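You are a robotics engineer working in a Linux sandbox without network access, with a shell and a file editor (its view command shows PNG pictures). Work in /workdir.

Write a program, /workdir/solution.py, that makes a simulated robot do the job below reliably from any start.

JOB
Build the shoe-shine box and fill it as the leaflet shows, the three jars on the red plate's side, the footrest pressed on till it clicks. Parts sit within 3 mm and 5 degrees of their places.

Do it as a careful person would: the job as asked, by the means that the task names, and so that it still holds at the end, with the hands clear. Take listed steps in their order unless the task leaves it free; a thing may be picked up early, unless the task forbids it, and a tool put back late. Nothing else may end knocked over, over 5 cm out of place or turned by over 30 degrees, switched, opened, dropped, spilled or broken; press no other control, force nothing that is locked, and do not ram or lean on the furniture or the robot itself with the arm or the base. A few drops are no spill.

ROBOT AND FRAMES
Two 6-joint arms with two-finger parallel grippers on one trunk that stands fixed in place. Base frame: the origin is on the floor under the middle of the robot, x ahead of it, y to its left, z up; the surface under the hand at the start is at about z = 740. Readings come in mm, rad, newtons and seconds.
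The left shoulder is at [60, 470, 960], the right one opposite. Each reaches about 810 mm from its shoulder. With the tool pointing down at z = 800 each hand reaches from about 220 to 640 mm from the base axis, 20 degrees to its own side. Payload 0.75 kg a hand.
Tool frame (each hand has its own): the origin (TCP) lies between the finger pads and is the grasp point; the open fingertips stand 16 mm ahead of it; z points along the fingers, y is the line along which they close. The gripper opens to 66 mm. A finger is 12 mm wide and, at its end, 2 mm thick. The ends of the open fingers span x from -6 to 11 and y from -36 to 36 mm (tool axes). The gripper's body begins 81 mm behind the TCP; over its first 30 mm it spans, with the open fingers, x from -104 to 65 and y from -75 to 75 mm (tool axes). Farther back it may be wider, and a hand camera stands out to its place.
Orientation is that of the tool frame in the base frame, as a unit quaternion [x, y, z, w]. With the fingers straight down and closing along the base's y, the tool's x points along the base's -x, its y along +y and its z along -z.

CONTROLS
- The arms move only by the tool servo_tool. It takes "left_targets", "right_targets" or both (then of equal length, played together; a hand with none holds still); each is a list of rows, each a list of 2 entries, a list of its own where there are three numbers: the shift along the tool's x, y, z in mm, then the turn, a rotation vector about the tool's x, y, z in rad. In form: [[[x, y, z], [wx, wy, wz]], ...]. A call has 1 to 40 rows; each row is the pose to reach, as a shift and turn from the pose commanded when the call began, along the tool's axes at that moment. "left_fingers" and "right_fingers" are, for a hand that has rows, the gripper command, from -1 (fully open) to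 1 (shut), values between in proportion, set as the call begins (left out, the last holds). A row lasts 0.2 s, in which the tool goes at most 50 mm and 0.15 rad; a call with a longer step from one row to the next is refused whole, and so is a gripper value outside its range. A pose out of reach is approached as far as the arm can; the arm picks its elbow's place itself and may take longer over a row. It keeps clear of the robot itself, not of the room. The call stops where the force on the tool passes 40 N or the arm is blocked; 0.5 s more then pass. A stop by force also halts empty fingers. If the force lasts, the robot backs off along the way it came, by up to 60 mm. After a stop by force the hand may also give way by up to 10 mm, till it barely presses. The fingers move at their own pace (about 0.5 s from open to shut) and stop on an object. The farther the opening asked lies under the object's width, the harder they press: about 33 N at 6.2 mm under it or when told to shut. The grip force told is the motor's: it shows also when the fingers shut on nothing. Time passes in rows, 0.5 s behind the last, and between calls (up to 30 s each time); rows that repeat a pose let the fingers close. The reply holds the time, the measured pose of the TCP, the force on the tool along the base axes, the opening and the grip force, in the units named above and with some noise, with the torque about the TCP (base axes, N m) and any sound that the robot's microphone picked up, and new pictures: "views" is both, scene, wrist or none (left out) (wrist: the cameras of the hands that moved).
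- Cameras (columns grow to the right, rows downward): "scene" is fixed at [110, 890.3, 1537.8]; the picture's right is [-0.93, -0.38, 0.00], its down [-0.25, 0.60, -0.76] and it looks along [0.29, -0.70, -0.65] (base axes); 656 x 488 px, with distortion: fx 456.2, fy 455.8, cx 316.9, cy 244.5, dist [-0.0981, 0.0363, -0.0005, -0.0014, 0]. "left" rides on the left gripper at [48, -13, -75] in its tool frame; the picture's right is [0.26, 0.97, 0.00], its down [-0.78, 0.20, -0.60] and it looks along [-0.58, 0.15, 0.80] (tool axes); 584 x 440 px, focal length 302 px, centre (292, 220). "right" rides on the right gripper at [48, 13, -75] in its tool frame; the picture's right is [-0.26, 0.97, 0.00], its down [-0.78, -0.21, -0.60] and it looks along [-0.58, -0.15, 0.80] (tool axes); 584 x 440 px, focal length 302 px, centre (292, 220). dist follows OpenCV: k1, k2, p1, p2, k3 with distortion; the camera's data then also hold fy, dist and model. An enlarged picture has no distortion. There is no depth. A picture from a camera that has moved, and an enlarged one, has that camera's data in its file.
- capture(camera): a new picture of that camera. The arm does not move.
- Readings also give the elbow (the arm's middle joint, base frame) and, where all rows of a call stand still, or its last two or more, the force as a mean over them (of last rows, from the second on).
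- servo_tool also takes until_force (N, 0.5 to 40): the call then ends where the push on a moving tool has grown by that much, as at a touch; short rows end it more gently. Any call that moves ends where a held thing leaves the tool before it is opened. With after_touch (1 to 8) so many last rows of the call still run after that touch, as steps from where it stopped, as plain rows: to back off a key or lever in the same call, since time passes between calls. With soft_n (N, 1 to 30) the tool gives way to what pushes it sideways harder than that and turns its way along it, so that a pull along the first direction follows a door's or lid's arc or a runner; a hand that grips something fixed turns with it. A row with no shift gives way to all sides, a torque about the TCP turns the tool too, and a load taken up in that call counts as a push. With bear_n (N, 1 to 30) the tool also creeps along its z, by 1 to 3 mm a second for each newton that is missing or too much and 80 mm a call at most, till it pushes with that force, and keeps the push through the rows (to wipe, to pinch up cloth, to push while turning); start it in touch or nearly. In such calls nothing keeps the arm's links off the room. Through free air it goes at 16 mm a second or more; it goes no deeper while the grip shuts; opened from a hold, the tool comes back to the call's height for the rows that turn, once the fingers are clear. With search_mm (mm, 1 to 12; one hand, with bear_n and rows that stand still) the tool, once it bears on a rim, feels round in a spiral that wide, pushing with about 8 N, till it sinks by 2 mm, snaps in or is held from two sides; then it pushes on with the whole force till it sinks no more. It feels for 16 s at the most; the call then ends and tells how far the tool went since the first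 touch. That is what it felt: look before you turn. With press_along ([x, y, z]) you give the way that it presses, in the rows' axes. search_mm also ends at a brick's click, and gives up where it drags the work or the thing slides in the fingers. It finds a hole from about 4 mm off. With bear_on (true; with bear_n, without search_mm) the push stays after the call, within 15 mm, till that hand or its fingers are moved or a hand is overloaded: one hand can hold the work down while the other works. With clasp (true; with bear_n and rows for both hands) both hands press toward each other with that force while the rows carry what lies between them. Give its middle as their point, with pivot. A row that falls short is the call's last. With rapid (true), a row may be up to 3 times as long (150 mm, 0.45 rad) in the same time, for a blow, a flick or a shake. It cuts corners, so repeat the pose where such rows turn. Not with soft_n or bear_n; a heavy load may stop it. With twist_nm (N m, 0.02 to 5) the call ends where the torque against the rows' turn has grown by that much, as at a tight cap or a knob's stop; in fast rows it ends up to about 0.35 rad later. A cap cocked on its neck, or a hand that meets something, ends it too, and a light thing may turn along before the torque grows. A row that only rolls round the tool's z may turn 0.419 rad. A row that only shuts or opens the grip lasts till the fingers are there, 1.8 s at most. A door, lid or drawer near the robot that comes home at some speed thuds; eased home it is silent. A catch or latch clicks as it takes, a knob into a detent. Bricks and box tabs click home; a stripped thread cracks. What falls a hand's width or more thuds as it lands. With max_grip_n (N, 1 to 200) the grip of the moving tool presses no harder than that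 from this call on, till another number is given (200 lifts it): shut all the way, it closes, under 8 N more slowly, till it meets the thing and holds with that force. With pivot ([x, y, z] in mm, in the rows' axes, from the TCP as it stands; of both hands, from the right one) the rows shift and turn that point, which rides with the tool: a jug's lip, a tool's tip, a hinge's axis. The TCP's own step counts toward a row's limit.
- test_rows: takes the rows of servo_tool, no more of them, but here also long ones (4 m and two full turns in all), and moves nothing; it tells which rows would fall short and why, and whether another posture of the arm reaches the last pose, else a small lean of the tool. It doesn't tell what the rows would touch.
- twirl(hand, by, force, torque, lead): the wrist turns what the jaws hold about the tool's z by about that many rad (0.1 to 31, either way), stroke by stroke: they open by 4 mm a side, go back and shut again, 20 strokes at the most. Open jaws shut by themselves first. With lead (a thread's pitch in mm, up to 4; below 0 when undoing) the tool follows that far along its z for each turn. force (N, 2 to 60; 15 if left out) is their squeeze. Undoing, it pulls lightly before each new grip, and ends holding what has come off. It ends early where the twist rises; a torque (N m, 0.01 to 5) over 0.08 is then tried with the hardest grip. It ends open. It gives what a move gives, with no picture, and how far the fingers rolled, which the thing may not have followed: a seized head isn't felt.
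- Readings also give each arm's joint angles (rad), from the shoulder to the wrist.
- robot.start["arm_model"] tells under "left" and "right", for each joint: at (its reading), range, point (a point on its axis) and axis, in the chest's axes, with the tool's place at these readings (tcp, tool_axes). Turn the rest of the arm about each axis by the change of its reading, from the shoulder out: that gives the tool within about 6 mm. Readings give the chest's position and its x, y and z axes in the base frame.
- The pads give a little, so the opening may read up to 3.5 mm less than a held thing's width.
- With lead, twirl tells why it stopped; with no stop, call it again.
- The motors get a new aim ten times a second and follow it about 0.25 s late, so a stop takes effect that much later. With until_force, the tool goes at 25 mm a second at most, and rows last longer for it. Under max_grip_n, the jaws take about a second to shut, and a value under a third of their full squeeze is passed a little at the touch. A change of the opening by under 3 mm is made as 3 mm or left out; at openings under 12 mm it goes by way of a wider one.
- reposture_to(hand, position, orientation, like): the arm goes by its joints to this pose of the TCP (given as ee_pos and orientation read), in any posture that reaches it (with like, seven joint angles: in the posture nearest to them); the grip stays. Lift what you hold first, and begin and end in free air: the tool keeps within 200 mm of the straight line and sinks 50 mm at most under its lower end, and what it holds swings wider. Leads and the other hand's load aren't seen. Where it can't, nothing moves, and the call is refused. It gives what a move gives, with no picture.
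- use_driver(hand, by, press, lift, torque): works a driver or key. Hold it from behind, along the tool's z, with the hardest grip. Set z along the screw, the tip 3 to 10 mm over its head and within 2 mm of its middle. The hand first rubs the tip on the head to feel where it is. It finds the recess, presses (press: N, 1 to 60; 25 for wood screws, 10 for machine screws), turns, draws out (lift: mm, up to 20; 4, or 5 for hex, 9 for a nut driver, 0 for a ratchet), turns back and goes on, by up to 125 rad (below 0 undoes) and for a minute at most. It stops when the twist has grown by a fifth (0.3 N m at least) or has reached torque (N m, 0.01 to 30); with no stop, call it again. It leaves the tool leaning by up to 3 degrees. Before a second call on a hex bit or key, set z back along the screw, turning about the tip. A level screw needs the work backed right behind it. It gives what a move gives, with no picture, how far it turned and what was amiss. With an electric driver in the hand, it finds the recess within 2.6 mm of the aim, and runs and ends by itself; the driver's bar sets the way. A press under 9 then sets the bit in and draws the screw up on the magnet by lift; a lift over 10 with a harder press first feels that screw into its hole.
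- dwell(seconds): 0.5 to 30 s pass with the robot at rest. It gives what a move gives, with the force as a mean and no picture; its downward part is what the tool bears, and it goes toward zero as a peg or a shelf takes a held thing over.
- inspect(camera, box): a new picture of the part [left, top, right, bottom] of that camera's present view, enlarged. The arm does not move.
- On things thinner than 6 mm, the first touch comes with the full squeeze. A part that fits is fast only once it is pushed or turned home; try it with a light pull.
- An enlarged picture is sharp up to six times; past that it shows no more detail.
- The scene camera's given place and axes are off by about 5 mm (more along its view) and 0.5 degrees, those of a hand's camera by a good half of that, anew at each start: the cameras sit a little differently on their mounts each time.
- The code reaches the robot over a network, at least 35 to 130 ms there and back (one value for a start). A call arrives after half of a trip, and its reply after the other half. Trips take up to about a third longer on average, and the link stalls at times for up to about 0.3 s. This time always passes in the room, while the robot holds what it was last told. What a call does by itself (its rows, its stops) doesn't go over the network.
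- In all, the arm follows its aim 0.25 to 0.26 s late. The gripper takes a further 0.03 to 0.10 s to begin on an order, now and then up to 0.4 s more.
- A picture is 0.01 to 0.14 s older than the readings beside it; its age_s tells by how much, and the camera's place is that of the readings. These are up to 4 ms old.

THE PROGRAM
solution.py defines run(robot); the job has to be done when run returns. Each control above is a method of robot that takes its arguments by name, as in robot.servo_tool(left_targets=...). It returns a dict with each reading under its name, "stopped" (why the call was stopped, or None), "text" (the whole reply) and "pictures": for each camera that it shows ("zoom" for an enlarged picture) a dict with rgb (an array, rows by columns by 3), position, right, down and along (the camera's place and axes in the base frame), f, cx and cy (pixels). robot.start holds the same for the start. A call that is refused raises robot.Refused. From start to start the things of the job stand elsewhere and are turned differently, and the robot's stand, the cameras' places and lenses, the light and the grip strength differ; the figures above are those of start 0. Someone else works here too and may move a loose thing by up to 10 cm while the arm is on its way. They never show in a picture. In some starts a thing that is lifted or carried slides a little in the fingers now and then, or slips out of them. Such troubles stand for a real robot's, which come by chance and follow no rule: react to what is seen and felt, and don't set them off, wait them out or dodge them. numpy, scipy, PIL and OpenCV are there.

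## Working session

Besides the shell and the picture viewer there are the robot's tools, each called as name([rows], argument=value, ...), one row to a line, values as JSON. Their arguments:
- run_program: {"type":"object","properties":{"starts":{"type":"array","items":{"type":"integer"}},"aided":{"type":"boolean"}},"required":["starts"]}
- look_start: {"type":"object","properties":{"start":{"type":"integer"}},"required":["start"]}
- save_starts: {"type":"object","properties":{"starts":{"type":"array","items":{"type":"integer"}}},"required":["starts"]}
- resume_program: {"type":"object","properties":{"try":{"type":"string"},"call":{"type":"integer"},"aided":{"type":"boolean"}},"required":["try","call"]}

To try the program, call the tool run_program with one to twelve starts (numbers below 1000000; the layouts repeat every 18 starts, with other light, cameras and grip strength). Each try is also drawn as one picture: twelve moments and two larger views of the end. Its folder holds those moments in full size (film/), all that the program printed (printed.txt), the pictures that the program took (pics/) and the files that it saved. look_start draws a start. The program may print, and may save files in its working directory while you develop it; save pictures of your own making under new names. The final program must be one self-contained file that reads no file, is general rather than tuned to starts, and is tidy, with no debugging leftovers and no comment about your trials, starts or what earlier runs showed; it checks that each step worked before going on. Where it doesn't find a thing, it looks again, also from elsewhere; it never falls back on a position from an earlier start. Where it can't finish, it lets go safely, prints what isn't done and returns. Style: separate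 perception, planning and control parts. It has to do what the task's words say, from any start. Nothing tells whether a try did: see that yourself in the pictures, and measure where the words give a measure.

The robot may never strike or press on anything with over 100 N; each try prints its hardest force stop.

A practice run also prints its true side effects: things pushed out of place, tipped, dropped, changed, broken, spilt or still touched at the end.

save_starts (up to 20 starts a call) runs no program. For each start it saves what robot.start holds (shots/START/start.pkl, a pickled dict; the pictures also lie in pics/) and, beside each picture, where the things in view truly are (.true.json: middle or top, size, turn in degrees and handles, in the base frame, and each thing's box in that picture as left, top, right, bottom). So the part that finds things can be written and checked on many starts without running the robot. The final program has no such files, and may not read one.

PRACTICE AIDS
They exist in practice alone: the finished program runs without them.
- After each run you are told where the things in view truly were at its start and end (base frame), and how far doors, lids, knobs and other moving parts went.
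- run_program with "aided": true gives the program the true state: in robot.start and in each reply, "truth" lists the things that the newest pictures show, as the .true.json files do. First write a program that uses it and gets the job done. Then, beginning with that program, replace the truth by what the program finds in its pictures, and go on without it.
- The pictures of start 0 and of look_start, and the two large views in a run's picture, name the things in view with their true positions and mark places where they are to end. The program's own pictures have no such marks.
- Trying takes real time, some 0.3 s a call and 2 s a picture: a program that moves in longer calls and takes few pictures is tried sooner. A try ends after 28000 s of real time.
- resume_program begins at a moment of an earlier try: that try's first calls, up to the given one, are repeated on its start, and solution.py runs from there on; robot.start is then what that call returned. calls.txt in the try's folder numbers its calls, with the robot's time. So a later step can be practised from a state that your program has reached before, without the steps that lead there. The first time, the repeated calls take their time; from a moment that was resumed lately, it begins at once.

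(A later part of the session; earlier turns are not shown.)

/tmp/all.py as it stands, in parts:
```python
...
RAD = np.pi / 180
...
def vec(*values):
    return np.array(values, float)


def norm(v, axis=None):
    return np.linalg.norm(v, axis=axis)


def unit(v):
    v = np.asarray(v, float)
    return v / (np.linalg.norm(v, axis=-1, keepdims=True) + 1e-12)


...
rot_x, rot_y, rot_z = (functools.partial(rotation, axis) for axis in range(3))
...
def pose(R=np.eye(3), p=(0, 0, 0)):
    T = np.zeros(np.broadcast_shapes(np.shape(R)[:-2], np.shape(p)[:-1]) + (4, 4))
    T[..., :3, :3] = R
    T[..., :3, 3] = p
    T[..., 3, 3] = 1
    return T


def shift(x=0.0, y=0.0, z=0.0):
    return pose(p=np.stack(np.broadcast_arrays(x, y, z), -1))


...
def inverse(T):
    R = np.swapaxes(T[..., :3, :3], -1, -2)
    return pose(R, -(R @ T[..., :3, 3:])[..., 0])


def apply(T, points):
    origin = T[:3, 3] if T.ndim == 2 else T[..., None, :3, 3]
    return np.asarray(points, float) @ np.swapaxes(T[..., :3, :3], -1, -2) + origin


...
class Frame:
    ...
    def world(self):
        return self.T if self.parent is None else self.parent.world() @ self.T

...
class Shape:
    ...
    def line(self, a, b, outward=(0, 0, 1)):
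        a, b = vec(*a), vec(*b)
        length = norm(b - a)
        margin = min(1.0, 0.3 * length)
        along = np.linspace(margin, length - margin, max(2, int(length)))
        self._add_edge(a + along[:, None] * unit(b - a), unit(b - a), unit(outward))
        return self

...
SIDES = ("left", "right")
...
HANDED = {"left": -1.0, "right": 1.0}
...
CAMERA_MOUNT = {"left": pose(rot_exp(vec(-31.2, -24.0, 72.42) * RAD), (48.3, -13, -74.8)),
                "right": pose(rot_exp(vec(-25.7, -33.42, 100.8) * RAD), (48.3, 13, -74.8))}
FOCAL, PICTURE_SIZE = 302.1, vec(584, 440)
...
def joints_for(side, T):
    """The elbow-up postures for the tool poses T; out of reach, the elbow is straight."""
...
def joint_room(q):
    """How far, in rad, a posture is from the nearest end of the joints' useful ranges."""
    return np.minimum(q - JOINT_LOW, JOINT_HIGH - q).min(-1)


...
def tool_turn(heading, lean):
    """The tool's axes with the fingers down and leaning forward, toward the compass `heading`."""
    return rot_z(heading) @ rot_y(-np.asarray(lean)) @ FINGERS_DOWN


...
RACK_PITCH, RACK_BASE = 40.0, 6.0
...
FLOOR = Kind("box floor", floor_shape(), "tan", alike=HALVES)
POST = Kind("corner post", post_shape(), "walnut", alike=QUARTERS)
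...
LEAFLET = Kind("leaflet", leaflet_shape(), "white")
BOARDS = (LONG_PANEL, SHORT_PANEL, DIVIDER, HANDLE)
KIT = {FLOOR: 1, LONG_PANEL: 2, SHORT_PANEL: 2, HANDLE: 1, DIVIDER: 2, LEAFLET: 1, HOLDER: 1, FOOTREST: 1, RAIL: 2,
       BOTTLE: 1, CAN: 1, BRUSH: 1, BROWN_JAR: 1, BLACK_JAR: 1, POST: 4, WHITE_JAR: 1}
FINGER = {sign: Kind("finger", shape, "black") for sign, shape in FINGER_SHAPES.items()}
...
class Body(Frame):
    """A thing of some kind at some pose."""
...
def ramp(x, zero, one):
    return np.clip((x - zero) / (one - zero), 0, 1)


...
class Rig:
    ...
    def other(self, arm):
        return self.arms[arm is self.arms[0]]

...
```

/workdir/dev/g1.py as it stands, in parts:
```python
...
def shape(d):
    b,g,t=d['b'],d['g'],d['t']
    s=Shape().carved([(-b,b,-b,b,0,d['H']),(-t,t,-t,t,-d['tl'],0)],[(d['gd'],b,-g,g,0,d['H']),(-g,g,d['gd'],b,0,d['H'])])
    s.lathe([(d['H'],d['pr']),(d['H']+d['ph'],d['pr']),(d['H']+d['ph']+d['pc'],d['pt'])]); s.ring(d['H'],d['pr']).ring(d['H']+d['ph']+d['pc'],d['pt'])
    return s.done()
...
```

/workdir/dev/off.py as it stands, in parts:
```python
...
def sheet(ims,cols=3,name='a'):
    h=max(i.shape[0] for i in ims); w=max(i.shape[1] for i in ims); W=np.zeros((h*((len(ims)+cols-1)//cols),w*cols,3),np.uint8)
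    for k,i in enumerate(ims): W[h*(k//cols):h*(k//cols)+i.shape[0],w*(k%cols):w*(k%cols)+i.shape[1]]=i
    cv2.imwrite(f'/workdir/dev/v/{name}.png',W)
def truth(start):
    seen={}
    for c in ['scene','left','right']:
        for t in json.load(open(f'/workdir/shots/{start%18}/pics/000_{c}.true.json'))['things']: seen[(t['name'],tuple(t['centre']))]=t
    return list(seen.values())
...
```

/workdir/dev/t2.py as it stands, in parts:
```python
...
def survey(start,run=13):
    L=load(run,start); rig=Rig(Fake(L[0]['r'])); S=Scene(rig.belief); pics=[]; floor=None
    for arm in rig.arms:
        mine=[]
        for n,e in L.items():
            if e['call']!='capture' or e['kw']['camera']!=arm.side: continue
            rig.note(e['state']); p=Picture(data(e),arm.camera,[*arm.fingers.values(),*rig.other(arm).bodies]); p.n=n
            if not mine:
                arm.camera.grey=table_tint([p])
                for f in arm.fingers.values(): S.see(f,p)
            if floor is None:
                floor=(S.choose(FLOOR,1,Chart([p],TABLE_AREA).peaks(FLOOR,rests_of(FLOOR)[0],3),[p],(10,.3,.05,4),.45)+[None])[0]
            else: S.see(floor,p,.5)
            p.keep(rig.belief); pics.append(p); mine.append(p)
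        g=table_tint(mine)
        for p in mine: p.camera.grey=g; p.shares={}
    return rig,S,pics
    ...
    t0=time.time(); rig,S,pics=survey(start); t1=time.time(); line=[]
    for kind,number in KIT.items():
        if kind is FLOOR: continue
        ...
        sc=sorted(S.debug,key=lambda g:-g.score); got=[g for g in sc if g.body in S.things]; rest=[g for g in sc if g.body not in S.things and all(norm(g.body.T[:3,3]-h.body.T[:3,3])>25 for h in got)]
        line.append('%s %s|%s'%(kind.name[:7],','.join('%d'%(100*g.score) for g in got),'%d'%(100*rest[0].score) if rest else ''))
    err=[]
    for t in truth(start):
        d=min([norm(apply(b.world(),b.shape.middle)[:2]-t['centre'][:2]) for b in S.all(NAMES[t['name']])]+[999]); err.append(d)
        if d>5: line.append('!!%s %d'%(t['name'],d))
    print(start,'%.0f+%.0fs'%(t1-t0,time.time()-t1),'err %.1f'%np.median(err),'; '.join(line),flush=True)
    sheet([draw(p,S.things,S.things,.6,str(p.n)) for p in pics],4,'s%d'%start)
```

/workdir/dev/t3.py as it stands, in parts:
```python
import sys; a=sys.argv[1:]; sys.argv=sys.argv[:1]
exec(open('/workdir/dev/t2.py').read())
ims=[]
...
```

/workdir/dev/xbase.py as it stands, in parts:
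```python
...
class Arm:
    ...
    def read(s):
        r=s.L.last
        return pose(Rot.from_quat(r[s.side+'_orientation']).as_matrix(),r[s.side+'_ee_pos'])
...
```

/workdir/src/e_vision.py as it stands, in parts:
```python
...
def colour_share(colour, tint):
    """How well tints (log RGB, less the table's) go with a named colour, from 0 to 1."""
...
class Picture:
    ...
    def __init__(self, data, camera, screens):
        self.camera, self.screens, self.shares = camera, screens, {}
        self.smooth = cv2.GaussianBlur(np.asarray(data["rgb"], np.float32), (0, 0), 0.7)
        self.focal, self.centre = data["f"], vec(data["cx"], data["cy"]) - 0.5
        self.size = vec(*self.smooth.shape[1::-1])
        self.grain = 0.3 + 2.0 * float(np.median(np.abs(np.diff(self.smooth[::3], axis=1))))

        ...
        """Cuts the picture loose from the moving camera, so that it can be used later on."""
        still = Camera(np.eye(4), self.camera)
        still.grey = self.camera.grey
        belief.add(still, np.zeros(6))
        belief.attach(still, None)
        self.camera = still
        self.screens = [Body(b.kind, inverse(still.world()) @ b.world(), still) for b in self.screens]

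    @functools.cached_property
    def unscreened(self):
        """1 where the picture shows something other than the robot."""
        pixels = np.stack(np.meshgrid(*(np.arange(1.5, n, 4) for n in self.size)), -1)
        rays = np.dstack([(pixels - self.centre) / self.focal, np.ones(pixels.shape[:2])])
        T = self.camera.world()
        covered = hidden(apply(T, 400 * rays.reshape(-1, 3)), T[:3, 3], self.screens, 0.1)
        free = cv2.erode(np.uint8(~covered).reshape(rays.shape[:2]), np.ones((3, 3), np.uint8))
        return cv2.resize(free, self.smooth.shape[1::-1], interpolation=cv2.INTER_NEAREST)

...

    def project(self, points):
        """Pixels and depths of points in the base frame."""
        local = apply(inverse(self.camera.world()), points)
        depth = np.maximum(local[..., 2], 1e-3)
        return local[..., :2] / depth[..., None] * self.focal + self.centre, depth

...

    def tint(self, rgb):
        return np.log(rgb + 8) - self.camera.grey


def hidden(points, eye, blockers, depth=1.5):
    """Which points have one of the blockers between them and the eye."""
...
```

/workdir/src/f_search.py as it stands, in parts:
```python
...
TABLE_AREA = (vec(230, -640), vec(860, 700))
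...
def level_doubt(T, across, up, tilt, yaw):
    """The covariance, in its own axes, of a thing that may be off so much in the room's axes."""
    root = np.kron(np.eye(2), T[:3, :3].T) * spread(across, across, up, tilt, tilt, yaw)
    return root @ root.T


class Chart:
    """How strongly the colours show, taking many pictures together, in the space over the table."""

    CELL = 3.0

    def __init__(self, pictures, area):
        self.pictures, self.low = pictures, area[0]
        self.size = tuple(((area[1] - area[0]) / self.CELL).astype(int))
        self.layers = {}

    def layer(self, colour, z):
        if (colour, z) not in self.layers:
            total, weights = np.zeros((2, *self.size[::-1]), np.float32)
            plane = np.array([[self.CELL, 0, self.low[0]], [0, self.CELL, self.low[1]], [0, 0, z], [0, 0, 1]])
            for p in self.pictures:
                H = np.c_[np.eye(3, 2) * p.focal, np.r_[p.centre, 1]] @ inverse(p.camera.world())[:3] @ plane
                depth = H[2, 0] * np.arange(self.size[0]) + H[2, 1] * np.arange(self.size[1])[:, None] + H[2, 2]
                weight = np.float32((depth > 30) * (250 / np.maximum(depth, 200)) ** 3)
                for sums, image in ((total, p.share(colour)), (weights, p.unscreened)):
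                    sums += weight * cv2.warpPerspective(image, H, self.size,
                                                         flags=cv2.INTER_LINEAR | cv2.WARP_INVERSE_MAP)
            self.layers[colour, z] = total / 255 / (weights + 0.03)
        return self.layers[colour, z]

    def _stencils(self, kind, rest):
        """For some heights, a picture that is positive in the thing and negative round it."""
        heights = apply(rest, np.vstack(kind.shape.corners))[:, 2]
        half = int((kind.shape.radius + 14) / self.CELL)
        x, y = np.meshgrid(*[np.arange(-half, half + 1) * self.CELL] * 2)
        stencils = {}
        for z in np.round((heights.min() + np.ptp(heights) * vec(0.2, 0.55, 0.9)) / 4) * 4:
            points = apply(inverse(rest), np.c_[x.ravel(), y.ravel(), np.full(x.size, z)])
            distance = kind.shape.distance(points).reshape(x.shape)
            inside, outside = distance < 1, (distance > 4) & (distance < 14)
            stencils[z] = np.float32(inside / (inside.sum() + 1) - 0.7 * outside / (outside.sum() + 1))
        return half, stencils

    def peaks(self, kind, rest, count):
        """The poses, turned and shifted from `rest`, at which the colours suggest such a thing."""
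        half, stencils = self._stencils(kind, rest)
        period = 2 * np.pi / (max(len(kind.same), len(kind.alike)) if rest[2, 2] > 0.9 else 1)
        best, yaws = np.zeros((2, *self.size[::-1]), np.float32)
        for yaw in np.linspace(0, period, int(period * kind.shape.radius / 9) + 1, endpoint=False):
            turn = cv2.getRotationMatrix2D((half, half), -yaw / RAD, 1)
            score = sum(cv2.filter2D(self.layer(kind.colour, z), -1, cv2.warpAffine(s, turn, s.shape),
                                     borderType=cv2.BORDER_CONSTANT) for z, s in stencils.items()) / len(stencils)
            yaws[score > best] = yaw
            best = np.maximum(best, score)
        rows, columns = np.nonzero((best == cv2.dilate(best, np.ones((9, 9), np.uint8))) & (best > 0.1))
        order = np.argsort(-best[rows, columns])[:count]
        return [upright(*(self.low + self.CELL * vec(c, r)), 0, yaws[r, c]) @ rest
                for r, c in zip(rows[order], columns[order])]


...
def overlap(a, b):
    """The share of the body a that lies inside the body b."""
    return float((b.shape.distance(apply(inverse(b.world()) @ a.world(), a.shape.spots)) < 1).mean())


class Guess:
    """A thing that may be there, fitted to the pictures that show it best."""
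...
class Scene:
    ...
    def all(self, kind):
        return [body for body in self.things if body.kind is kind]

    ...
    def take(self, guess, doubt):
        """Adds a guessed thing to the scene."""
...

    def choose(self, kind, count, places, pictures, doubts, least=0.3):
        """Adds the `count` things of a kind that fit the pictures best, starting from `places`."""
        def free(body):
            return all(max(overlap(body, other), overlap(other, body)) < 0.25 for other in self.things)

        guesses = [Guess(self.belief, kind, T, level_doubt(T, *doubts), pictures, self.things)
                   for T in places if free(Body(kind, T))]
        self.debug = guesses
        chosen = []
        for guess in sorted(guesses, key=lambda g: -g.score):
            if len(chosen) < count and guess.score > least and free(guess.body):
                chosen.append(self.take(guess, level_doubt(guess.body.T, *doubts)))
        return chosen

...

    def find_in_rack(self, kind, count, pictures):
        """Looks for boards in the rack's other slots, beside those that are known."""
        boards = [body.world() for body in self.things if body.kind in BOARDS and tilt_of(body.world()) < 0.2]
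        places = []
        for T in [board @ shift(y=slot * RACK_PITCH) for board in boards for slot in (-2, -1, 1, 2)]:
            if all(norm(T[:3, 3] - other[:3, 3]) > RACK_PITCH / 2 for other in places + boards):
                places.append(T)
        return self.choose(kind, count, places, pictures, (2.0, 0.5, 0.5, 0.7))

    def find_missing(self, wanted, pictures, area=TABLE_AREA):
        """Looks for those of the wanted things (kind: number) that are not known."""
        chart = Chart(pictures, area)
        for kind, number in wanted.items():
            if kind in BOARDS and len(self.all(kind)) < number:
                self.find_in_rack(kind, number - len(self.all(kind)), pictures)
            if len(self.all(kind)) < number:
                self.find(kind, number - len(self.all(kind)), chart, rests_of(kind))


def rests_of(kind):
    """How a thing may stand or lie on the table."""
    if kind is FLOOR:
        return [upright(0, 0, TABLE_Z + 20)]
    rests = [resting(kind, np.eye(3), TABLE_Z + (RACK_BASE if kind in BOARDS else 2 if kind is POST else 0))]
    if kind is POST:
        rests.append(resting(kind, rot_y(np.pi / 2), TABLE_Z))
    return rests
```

View /workdir/dev/v/a.png

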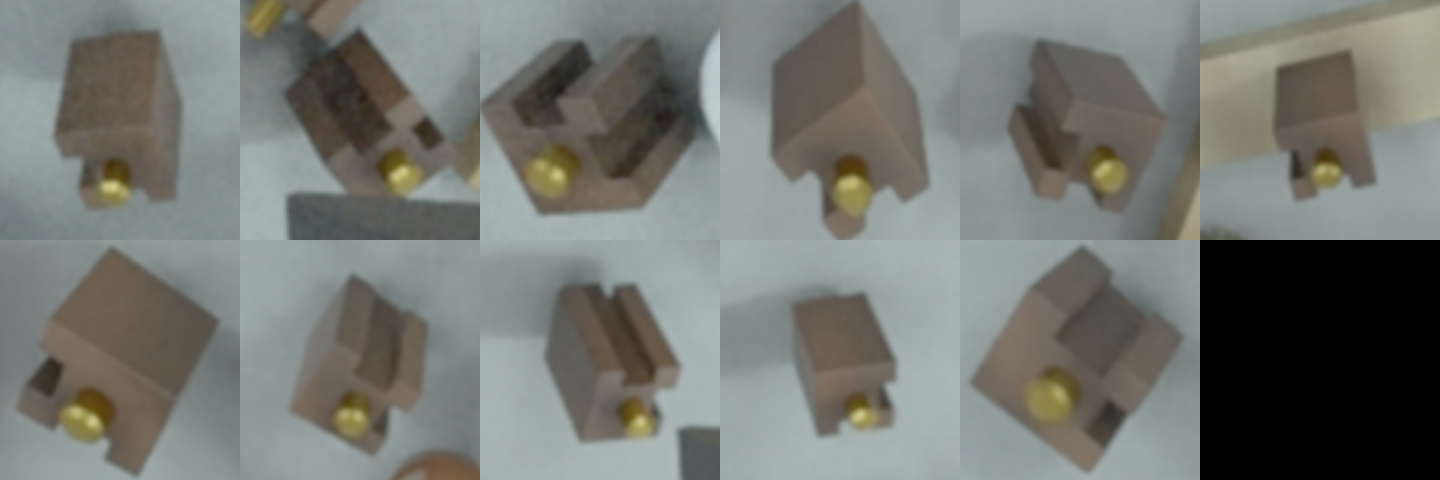

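```bash
cd /workdir && python3 - <<'E'
p='src/f_search.py'; s=open(p).read()
s=s.replace("def peaks(self, kind, rest, count):","def peaks(self, kind, rest):").replace("order = np.argsort(-best[rows, columns])[:count]","order = np.argsort(-best[rows, columns])[:60]")
i=s.index("    def choose(self"); j=s.index("    def find_in_rack")
s=s[:i]+'''    def vacant(self, body):
        return all(max(overlap(body, other), overlap(other, body)) < 0.25 for other in self.things)

    def choose(self, kind, count, places, pictures, doubts, least=0.3):
        """Adds the `count` things of a kind that fit the pictures best, starting from `places`."""
        guesses = [Guess(self.belief, kind, T, level_doubt(T, *doubts), pictures, self.things)
                   for place in places for T in place @ pose(rot_z(kind.alike[:1 if kind is FLOOR else None]))]
        self.debug = guesses
        chosen = []
        for guess in sorted(guesses, key=lambda g: -g.score):
            if len(chosen) < count and guess.score > least and self.vacant(guess.body):
                chosen.append(self.take(guess, level_doubt(guess.body.T, *doubts)))
        return chosen

    def find(self, kind, count, chart, rests, least=0.3):
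        """Looks for things of a kind wherever the chart's colours suggest one."""
        places = []
        for rest in rests:
            places += itertools.islice((T for T in chart.peaks(kind, rest) if self.vacant(Body(kind, T))), count + 3)
        slack = 4 + kind.shape.radius / 25
        doubts = slack, 2.0 if kind is POST else 1.0, 0.1, slack / kind.shape.radius / RAD
        return self.choose(kind, count, places, chart.pictures, doubts, least)

'''+s[j:]
s=s.replace("if all(norm(T[:3, 3] - other[:3, 3]) > RACK_PITCH / 2 for other in places + boards):","if all(norm(T[:3, 3] - other[:3, 3]) > RACK_PITCH / 2 for other in places + boards):")
s=s.replace("TABLE_Z + (RACK_BASE if kind in BOARDS else 2 if kind is POST else 0)","TABLE_Z + (RACK_BASE if kind in BOARDS else 0)")
open(p,'w').write(s)
p='dev/t2.py'; s=open(p).read()
s=s.replace("S.choose(FLOOR,1,Chart([p],TABLE_AREA).peaks(FLOOR,rests_of(FLOOR)[0],3),[p],(10,.3,.05,4),.45)","S.find(FLOOR,1,Chart([p],TABLE_AREA),rests_of(FLOOR),.45)")
s=s.replace("    err=[]\n","    err=[]; off=S.all(FLOOR)[0].T[:2,3]-[t for t in truth(start) if t['name']=='box floor'][0]['centre'][:2]\n").replace("[:2]-t['centre'][:2]) for b","[:2]-off-t['centre'][:2]) for b")
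s=s.replace("'err %.1f'%np.median(err)","'off',off.round(),'err %.1f'%np.median(err)").replace("kind.name[:7]","kind.name[:4]")
open(p,'w').write(s)
E
export OMP_NUM_THREADS=1 OPENBLAS_NUM_THREADS=1; python3 dev/t2.py 100 101 102 103 104 105 > /tmp/o1 & python3 dev/t2.py 106 107 108 109 110 111 >/tmp/o2; wait; cat /tmp/o1 /tmp/o2
```

```text
100 1+15s off [-4. -3.] err 1.1 long 77,48|30; shor 67,65|2; hand 64|17; divi 72,69|3; leaf 42|13; post 76|18; foot 77|28; rail 77|16; bott 51|; can 52|12; brus 59|14; brow 45|17; blac 64|29; corn 41,31|34; whit 45|10; !!brown rail 230; !!corner post 552; !!corner post 235; !!corner post 113; !!corner post 70
101 1+15s off [ 0. -3.] err 2.6 long 81,78|37; shor 69,60|5; hand 75|16; divi 80,78|0; leaf |12; post 59|1; foot 70|16; rail 84,83|18; bott 49|; can 54|10; brus 62|18; brow 39|-2; blac 63|18; corn 33,31|26; whit 41|14; !!corner post 12; !!corner post 195; !!corner post 177; !!corner post 338
102 1+14s off [8. 1.] err 0.8 long 75,70|28; shor 66,60|3; hand 72|14; divi 76,72|1; leaf 43|21; post 71|7; foot 67|7; rail 74|10; bott 51|7; can 40|5; brus 42|20; brow 42|; blac 49|11; corn 61,60|28; whit 45|3; !!brown rail 233; !!corner post 194; !!corner post 50
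103 1+13s off [-2. -0.] err 0.9 long 78,62|37; shor 81,68|4; hand 76|20; divi 82,81|1; leaf |22; post 72|20; foot 75|17; rail 77,76|17; bott 32|; can 43|9; brus 57|17; brow 45|19; blac 64|27; corn 64,42,41,30|29; whit 46|15; !!corner post 306; !!corner post 254; !!corner post 341
104 1+14s off [2. 6.] err 4.8 long 79,67|31; shor 73,65|2; hand 76|18; divi 79,76|7; leaf 48|15; post 79|17; foot 76|15; rail 80,79|27; bott 50|5; can 56|15; brus 68|21; brow 50|12; blac 62|31; corn 35,30|26; whit 45|12; !!long green panel 5; !!long green panel 5; !!handle board 5; !!corner post 273; !!corner post 340; !!corner post 392; !!corner post 63
105 1+14s off [2. 3.] err 2.4 long 74,53|34; shor 69,67|3; hand 70|19; divi 79,73|2; leaf 55|19; post 75|20; foot 75|25; rail 74,63|11; bott 49|; can 45|4; brus 62|15; brow 46|18; blac 63|26; corn 38,36,33|29; whit 43|11; !!corner post 455; !!corner post 321; !!corner post 315; !!corner post 420
106 1+15s off [8. 6.] err 4.6 long 75,68|39; shor 72,65|2; hand 73|10; divi 80,77|1; leaf 45|20; post 72|19; foot 73|10; rail 80,70|10; bott 54|; can 60|5; brus 64|22; brow 42|7; blac 69|10; corn 71,69|32; whit 46|7; !!long green panel 6; !!long green panel 5; !!handle board 6; !!corner post 154; !!corner post 82
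107 1+14s off [-2.  1.] err 2.2 long 75,66|41; shor 73,70|2; hand 76|12; divi 78,76|1; leaf 33|18; post 70|18; foot 76|14; rail 67|11; bott 54|9; can 58|18; brus 67|16; brow 47|13; blac 66|10; corn |29; whit 42|12; !!brown rail 260; !!corner post 999; !!corner post 999; !!corner post 999; !!corner post 999
108 1+14s off [1. 3.] err 3.1 long 80,75|40; shor 74,71|5; hand 82|15; divi 84,82|22; leaf 33|23; post 68|21; foot 66|14; rail 80|14; bott 39|; can 56|5; brus 41|16; brow 37|10; blac 55|10; corn 38|35; whit 37|7; !!brown rail 216; !!corner post 305; !!corner post 453; !!corner post 337; !!corner post 265
109 1+13s off [-5.  3.] err 2.0 long 79,68|32; shor 72,63|4; hand 72|15; divi 76,76|4; leaf 43|29; post 59|31; foot 77|16; rail 80,78|8; bott 52|17; can 45|9; brus 65|24; brow 52|; blac 62|13; corn 36,32|28; whit 42|3; !!corner post 266; !!corner post 182; !!corner post 163; !!corner post 427
110 1+14s off [2. 1.] err 1.3 long 79,72|33; shor 67,64|4; hand 77|13; divi 85,82|6; leaf 44|14; post 72|19; foot 72|14; rail 81,75|12; bott 51|; can 44|14; brus 60|20; brow 38|10; blac 65|12; corn |29; whit |4; !!corner post 999; !!corner post 999; !!corner post 999; !!corner post 999
111 1+13s off [-1.  1.] err 0.9 long 75,70|36; shor 70,66|4; hand 78|11; divi 78,77|2; leaf 45|16; post 75|18; foot 79|19; rail 75|16; bott 58|9; can 49|17; brus 69|23; brow 36|; blac 68|12; corn 44|28; whit 47|5; !!brown rail 280; !!corner post 274; !!corner post 493; !!corner post 319; !!corner post 404
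```

```bash
cd /workdir && python3 - <<'E'
p='src/e_vision.py'; s=open(p).read()
i=s.index("    @functools.cached_property\n    def unscreened"); j=s.index("    def project(self")
s=s[:i]+'''    def beside(self, bodies):
        """1 where the picture shows none of the bodies, else 0."""
        pixels = np.stack(np.meshgrid(*(np.arange(1.5, n, 4) for n in self.size)), -1)
        rays = np.dstack([(pixels - self.centre) / self.focal, np.ones(pixels.shape[:2])])
        T = self.camera.world()
        covered = hidden(apply(T, 1000 * rays.reshape(-1, 3)), T[:3, 3], bodies, 0.1)
        free = cv2.erode(np.uint8(~covered).reshape(rays.shape[:2]), np.ones((3, 3), np.uint8))
        return cv2.resize(free, self.smooth.shape[1::-1], interpolation=cv2.INTER_NEAREST)

    @functools.cached_property
    def unscreened(self):
        return self.beside(self.screens)

'''+s[j:]
s=s.replace("self.camera, self.screens, self.shares = camera, screens, {}","self.camera, self.screens = camera, screens")
open(p,'w').write(s)
p='src/f_search.py'; s=open(p).read()
i=s.index("class Chart"); j=s.index("    def _stencils")
s=s[:i]+'''class Chart:
    """How strongly a colour shows, taking many pictures together, in the space over the table."""

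    CELL = 3.0

    def __init__(self, colour, pictures, known, area):
        self.pictures, self.low = pictures, area[0]
        self.size = tuple(((area[1] - area[0]) / self.CELL).astype(int))
        explained = [body for body in known if body.kind.colour == colour]
        self.shares = [np.uint8(255 * colour_share(colour, p.tint(p.smooth))) * p.unscreened * p.beside(explained)
                       for p in pictures]

    def layer(self, z):
        total, weights = np.zeros((2, *self.size[::-1]), np.float32)
        plane = np.array([[self.CELL, 0, self.low[0]], [0, self.CELL, self.low[1]], [0, 0, z], [0, 0, 1]])
        for p, share in zip(self.pictures, self.shares):
            H = np.c_[np.eye(3, 2) * p.focal, np.r_[p.centre, 1]] @ inverse(p.camera.world())[:3] @ plane
            depth = H[2, 0] * np.arange(self.size[0]) + H[2, 1] * np.arange(self.size[1])[:, None] + H[2, 2]
            weight = np.float32((depth > 30) * (250 / np.maximum(depth, 200)) ** 3)
            for sums, image in ((total, share), (weights, p.unscreened)):
                sums += weight * cv2.warpPerspective(image, H, self.size, flags=cv2.WARP_INVERSE_MAP)
        return total / 255 / (weights + 0.03)

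'''+s[j:]
s=s.replace("stencils = {}\n","stencils = []\n").replace("for z in np.round((heights.min() + np.ptp(heights) * vec(0.2, 0.55, 0.9)) / 4) * 4:","for z in heights.min() + np.ptp(heights) * vec(0.25, 0.5, 0.75):")
s=s.replace("stencils[z] = np.float32(inside / (inside.sum() + 1) - 0.7 * outside / (outside.sum() + 1))","stencils.append((self.layer(z), np.float32(inside / (inside.sum() + 1) - 0.7 * outside / outside.sum())))")
s=s.replace('''sum(cv2.filter2D(self.layer(kind.colour, z), -1, cv2.warpAffine(s, turn, s.shape),
                                     borderType=cv2.BORDER_CONSTANT) for z, s in stencils.items()) / len(stencils)''','''sum(cv2.filter2D(layer, -1, cv2.warpAffine(s, turn, s.shape), borderType=cv2.BORDER_CONSTANT)
                        for layer, s in stencils) / len(stencils)''')
s=s.replace("For some heights, a picture that is positive in the thing and negative round it.","For some heights, the chart's layer and a stencil: positive in the thing, negative round it.")
s=s.replace("def find(self, kind, count, chart, rests, least=0.3):","def find(self, kind, count, pictures, rests, area=TABLE_AREA, least=0.3):").replace("        places = []\n        for rest in rests:","        chart, places = Chart(kind.colour, pictures, self.things, area), []\n        for rest in rests:").replace("places, chart.pictures, doubts, least)","places, pictures, doubts, least)")
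s=s.replace("        chart = Chart(pictures, area)\n","").replace("chart, rests_of(kind))","pictures, rests_of(kind), area)")
open(p,'w').write(s)
p='dev/t2.py'; s=open(p).read()
s=s.replace("S.find(FLOOR,1,Chart([p],TABLE_AREA),rests_of(FLOOR),.45)","S.find(FLOOR,1,[p],rests_of(FLOOR),least=.45)").replace("; p.shares={}","").replace("d>5","d>8")
s=s.replace("    for kind,number in KIT.items():","    only=os.environ.get('ONLY')\n    for kind,number in KIT.items():").replace("        line.append('%s %s|%s'","        if not only or kind.name[:4] in only: line.append('%s %s|%s'").replace("NAMES=","import os\nNAMES=")
open(p,'w').write(s)
E
export OMP_NUM_THREADS=1 OPENBLAS_NUM_THREADS=1 ONLY=corn,whit,leaf; python3 dev/t2.py 100 101 102 103 104 105 > /tmp/o1 & python3 dev/t2.py 106 107 108 109 110 111 >/tmp/o2; wait; cat /tmp/o1 /tmp/o2
```

```text
100 1+15s off [-4. -3.] err 0.9 leaf |21; corn 70,66,64,63|46; whit 44|10; !!brown rail 230
101 1+16s off [ 1. -3.] err 2.4 leaf |12; corn 71,66,66,65|28; whit 39|11
102 1+15s off [8. 1.] err 1.2 leaf 41|18; corn 61,61,60,56|34; whit 35|3; !!brown rail 232
103 1+14s off [-1.  0.] err 0.9 leaf 32|24; corn 65,63,62,60|30; whit 46|9
104 1+15s off [3. 5.] err 3.7 leaf |11; corn 69,68,67,58|31; whit 45|11
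105 1+14s off [3. 3.] err 2.1 leaf 55|18; corn 69,68,68,66|29; whit |10
106 1+14s off [8. 6.] err 3.8 leaf 45|16; corn 72,71,70,69|25; whit 46|10
107 1+16s off [-2.  1.] err 1.8 leaf |21; corn 73,72,71|29; whit 41|14; !!corner post 77
108 1+15s off [1. 3.] err 2.8 leaf |17; corn 71,63,57,45|38; whit 35|2; !!brown rail 216
109 1+15s off [-4.  4.] err 1.8 leaf 45|16; corn 73,72,67,65|34; whit 40|8
110 1+15s off [2. 1.] err 1.0 leaf 30|19; corn 71,70,68,68|32; whit |11
111 1+14s off [-1.  1.] err 0.6 leaf 31|16; corn 74,71,70,48|30; whit 47|5; !!brown rail 280; !!corner post 101
```

```bash
cd /workdir && cat > dev/t4.py <<'E'
import sys; a=sys.argv[1:]; sys.argv=sys.argv[:1]
exec(open('/workdir/dev/t2.py').read())
ims=[]
for start,ns in ((105,(20,24,26)),(110,(20,24,32)),(101,(5,17,30))):
    rig,S,pics=survey(start)
    for p in pics:
        if p.n in ns:
            sh=np.uint8(255*colour_share('white',p.tint(p.smooth)))*p.unscreened
            ims+= [cv2.resize(im,None,fx=.4,fy=.4,interpolation=cv2.INTER_AREA) for im in (p.smooth.astype(np.uint8)[:,:,::-1],np.dstack([sh]*3))]
sheet(ims,6)
E
python3 dev/t4.py
```

```text
(no output)
```

View /workdir/dev/v/a.png

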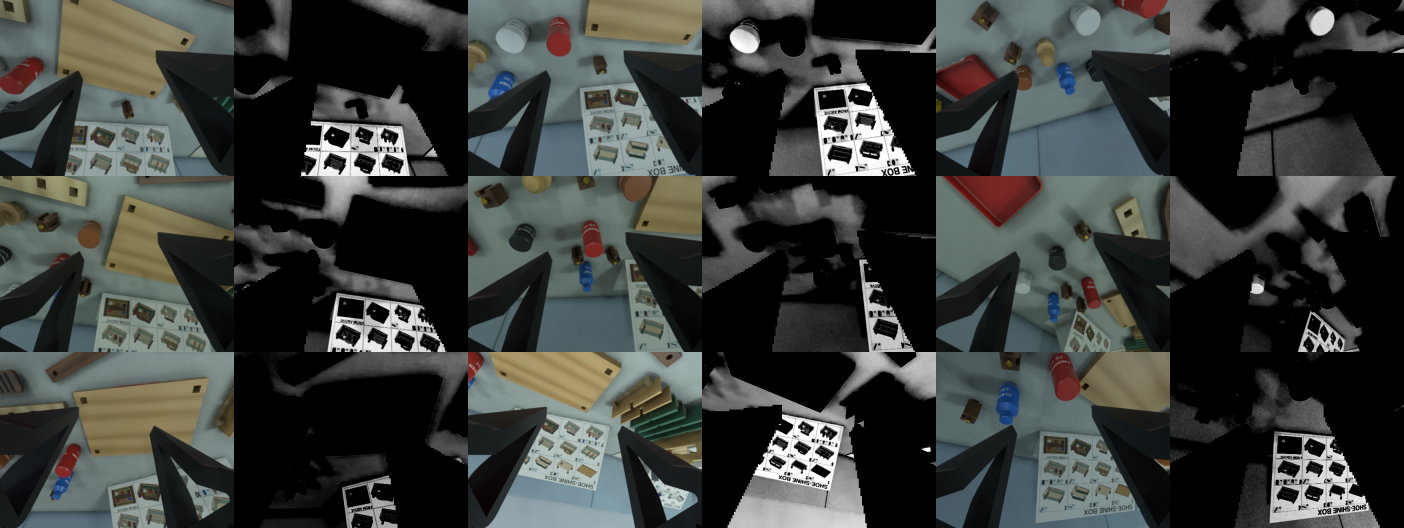

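```bash
cd /workdir && python3 - <<'E'
p='src/f_search.py'; s=open(p).read()
s=s.replace("vec(0.25, 0.5, 0.75)","vec(0.3, 0.65, 0.97)")
s=s.replace("slack = 4 + kind.shape.radius / 25","slack = 25.0 if kind is LEAFLET else 4 + kind.shape.radius / 25")
open(p,'w').write(s)
p='src/e_vision.py'; s=open(p).read()
s=s.replace('''    def tint(self, rgb):
        return np.log(rgb + 8) - self.camera.grey
''','''    @functools.cached_property
    def exposure(self):
        """How much lighter the table is here than in the camera's other pictures."""
        tints = np.log(self.smooth[::4, ::4].reshape(-1, 3) + 8) - self.camera.grey
        table = tints[(norm(np.diff(tints), 1) < 0.06) & (np.abs(tints[:, 1]) < 0.45), 1]
        return np.float32(np.median(table) if len(table) > 0.1 * len(tints) else 0)

    def tint(self, rgb):
        return np.log(rgb + 8) - self.camera.grey - self.exposure
''')
open(p,'w').write(s)
p='dev/t2.py'; s=open(p).read()
s=s.replace("p.camera.grey=g","p.camera.grey=g; p.__dict__.pop('exposure',0)")
open(p,'w').write(s)
E
export OMP_NUM_THREADS=1 OPENBLAS_NUM_THREADS=1 ONLY=corn,whit,leaf,blac; python3 dev/t2.py 100 101 102 103 104 105 > /tmp/o1 & python3 dev/t2.py 106 107 108 109 110 111 >/tmp/o2; wait; cat /tmp/o1 /tmp/o2
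```

```text
100 1+15s off [-4. -3.] err 1.1 leaf 40|16; blac 64|27; corn 71,66,63,42|29; whit 44|9; !!brown rail 231; !!corner post 350
101 1+17s off [ 1. -3.] err 2.4 leaf |19; blac 64|19; corn 70,65,63|35; whit 40|21; !!corner post 68
102 2+16s off [7. 1.] err 0.7 leaf 43|16; blac 49|12; corn 61,60|27; whit 48|7; !!brown rail 233; !!corner post 194; !!corner post 50
103 1+16s off [-2. -0.] err 0.8 leaf 46|16; blac 64|28; corn 65,62,59,47|32; whit 47|12
104 2+18s off [5. 3.] err 4.5 leaf 32|13; blac 61|37; corn 68,49|26; whit 49|11; !!corner post 138; !!corner post 280
105 2+16s off [2. 2.] err 2.0 leaf 50|26; blac 64|27; corn 68,67,62,35|35; whit 44|8
106 1+16s off [5. 2.] err 2.5 leaf |27; blac 58|12; corn 66,63,60|29; whit 37|4; !!corner post 75
107 2+17s off [-2.  1.] err 1.6 leaf 53|23; blac 62|11; corn 69,61|29; whit 41|6; !!corner post 144; !!corner post 221
108 1+16s off [1. 3.] err 2.8 leaf 35|18; blac 55|11; corn 62,58,57,35|30; whit 38|5; !!brown rail 216; !!corner post 78
109 1+18s off [-5.  3.] err 1.8 leaf |16; blac 63|14; corn 71,71,34,32|26; whit 42|8; !!corner post 172
110 1+16s off [2. 1.] err 1.1 leaf 44|16; blac 66|11; corn 70,69,68,68|30; whit 38|1
111 2+17s off [-1.  1.] err 0.8 leaf 42|19; blac 67|10; corn 75,70,67,45|34; whit 51|7; !!brown rail 280; !!corner post 100
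```

```bash
cd /workdir && python3 - <<'E'
p='src/f_search.py'; s=open(p).read()
s=s.replace("        heights = apply(rest, np.vstack(kind.shape.corners))[:, 2]\n","").replace("for z in heights.min() + np.ptp(heights) * vec(0.3, 0.65, 0.97):","for z in np.quantile(apply(rest, kind.shape.spots)[:, 2], (0.25, 0.6, 0.93)):")
open(p,'w').write(s)
E
export OMP_NUM_THREADS=1 OPENBLAS_NUM_THREADS=1 ONLY=corn,whit,leaf; python3 dev/t2.py 100 101 102 103 104 105 > /tmp/o1 & python3 dev/t2.py 106 107 108 109 110 111 >/tmp/o2; wait; cat /tmp/o1 /tmp/o2
cat > dev/s1.py <<'E'
exec(open('/workdir/dev/off.py').read())
# greedy survey poses
X,Y=np.meshgrid(np.arange(260,790,25),np.arange(-540,640,25)); P=np.c_[X.ravel(),Y.ravel(),np.full(X.size,770)]
P=P[~((P[:,0]>660)&(P[:,1]>60))]
C=[]
for side in SIDES:
    for x,y,z,h,l in itertools.product(range(250,620,50),range(-560,600,60),(960,1020),range(-75,76,25),(-25,-10,5,20)):
        if -HANDED[side]*y<-60 or (x<330 and abs(y)<200 and l>0): continue
        T=pose(tool_turn(h*RAD,l*RAD),(x,y,z)); q=joints_for(side,T)
        if joint_room(q)<.08: continue
        w=apply(T,(0,0,-200))
        if w[0]<230 and abs(w[1])<300: continue
        cam=T@CAMERA_MOUNT[side]; loc=apply(inverse(cam),P); uv=loc[:,:2]/loc[:,2:].clip(1,None)*FOCAL
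        ok=(np.abs(uv)<(265,195)).all(1); ok[ok]=~hidden(P[ok],cam[:3,3],[Body(FINGER[g],T@shift(y=33*g)) for g in(-1,1)],.1)
        ray=unit(P-cam[:3,3]); d=norm(P-cam[:3,3],1)
        C.append((side,(x,y,z,h,l),ok*np.minimum(1,(300/d)**2)*ramp(-ray[:,2],.4,.8)))
W=np.array([c[2] for c in C]); print(len(C)); pick=[]
val=lambda s:(1-np.exp(-s/1.2)).mean(-1)
for k in range(18): pick.append(val(W[pick].sum(0)+W).argmax())
for _ in range(3):
    for k in range(18): pick[k]=val(W[pick[:k]+pick[k+1:]].sum(0)+W).argmax()
print(np.percentile(W[pick].sum(0),[1,10,50,90]))
for s in SIDES: print(s,sorted([C[k][1] for k in pick if C[k][0]==s],key=lambda c:abs(c[1])))
E
python3 dev/s1.py
```

```text
100 2+18s off [-4. -3.] err 1.0 leaf 40|; corn 71,67,64,63|42; whit 44|10; !!brown rail 231
101 2+19s off [ 1. -3.] err 2.2 leaf |25; corn 71,65,65,65|34; whit 41|22
102 2+17s off [8. 1.] err 0.8 leaf 47|17; corn 61,61,60,56|25; whit 48|4; !!brown rail 233
103 2+17s off [-2. -0.] err 0.9 leaf 46|12; corn 65,63,62,61|32; whit 48|8
104 1+18s off [5. 3.] err 4.0 leaf |26; corn 68,68,67,59|29; whit 49|7
105 2+19s off [2. 3.] err 2.0 leaf 50|8; corn 69,67,66,36|37; whit 44|10
106 2+18s off [5. 2.] err 2.4 leaf |23; corn 69,67,64,60|29; whit 37|10
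107 2+18s off [-2.  1.] err 1.5 leaf 46|14; corn 73,72,38,31|28; whit 41|7; !!corner post 13
108 2+17s off [1. 3.] err 2.8 leaf 41|8; corn 72,63,46,35|31; whit 39|6; !!brown rail 216; !!corner post 74
109 2+18s off [-5.  3.] err 1.7 leaf |28; corn 73,71,67,65|32; whit 42|5
110 1+18s off [2. 1.] err 1.0 leaf 44|14; corn 70,70,68,67|33; whit 38|2
111 2+19s off [-1.  1.] err 0.8 leaf 47|15; corn 75,70,57,56|29; whit 51|6; !!brown rail 280; !!corner post 102
6631
[0.95 1.63 2.91 3.83]
left [(400, 100, 1020, -25, -10), (400, 100, 960, 0, -25), (300, 100, 1020, -25, -10), (500, 220, 1020, -75, -10), (350, 340, 1020, -25, -25), (400, 340, 1020, 0, -25), (550, 400, 960, 75, -25), (400, 520, 960, 0, -25), (400, 520, 1020, -25, -25)]
right [(350, -80, 1020, 0, -10), (300, -80, 1020, 25, -10), (350, -260, 1020, 25, -10), (300, -260, 1020, 25, -10), (450, -320, 1020, 0, -25), (550, -320, 1020, 75, -10), (350, -440, 960, 25, -25), (600, -440, 960, 75, -10), (600, -500, 960, 75, -10)]
```

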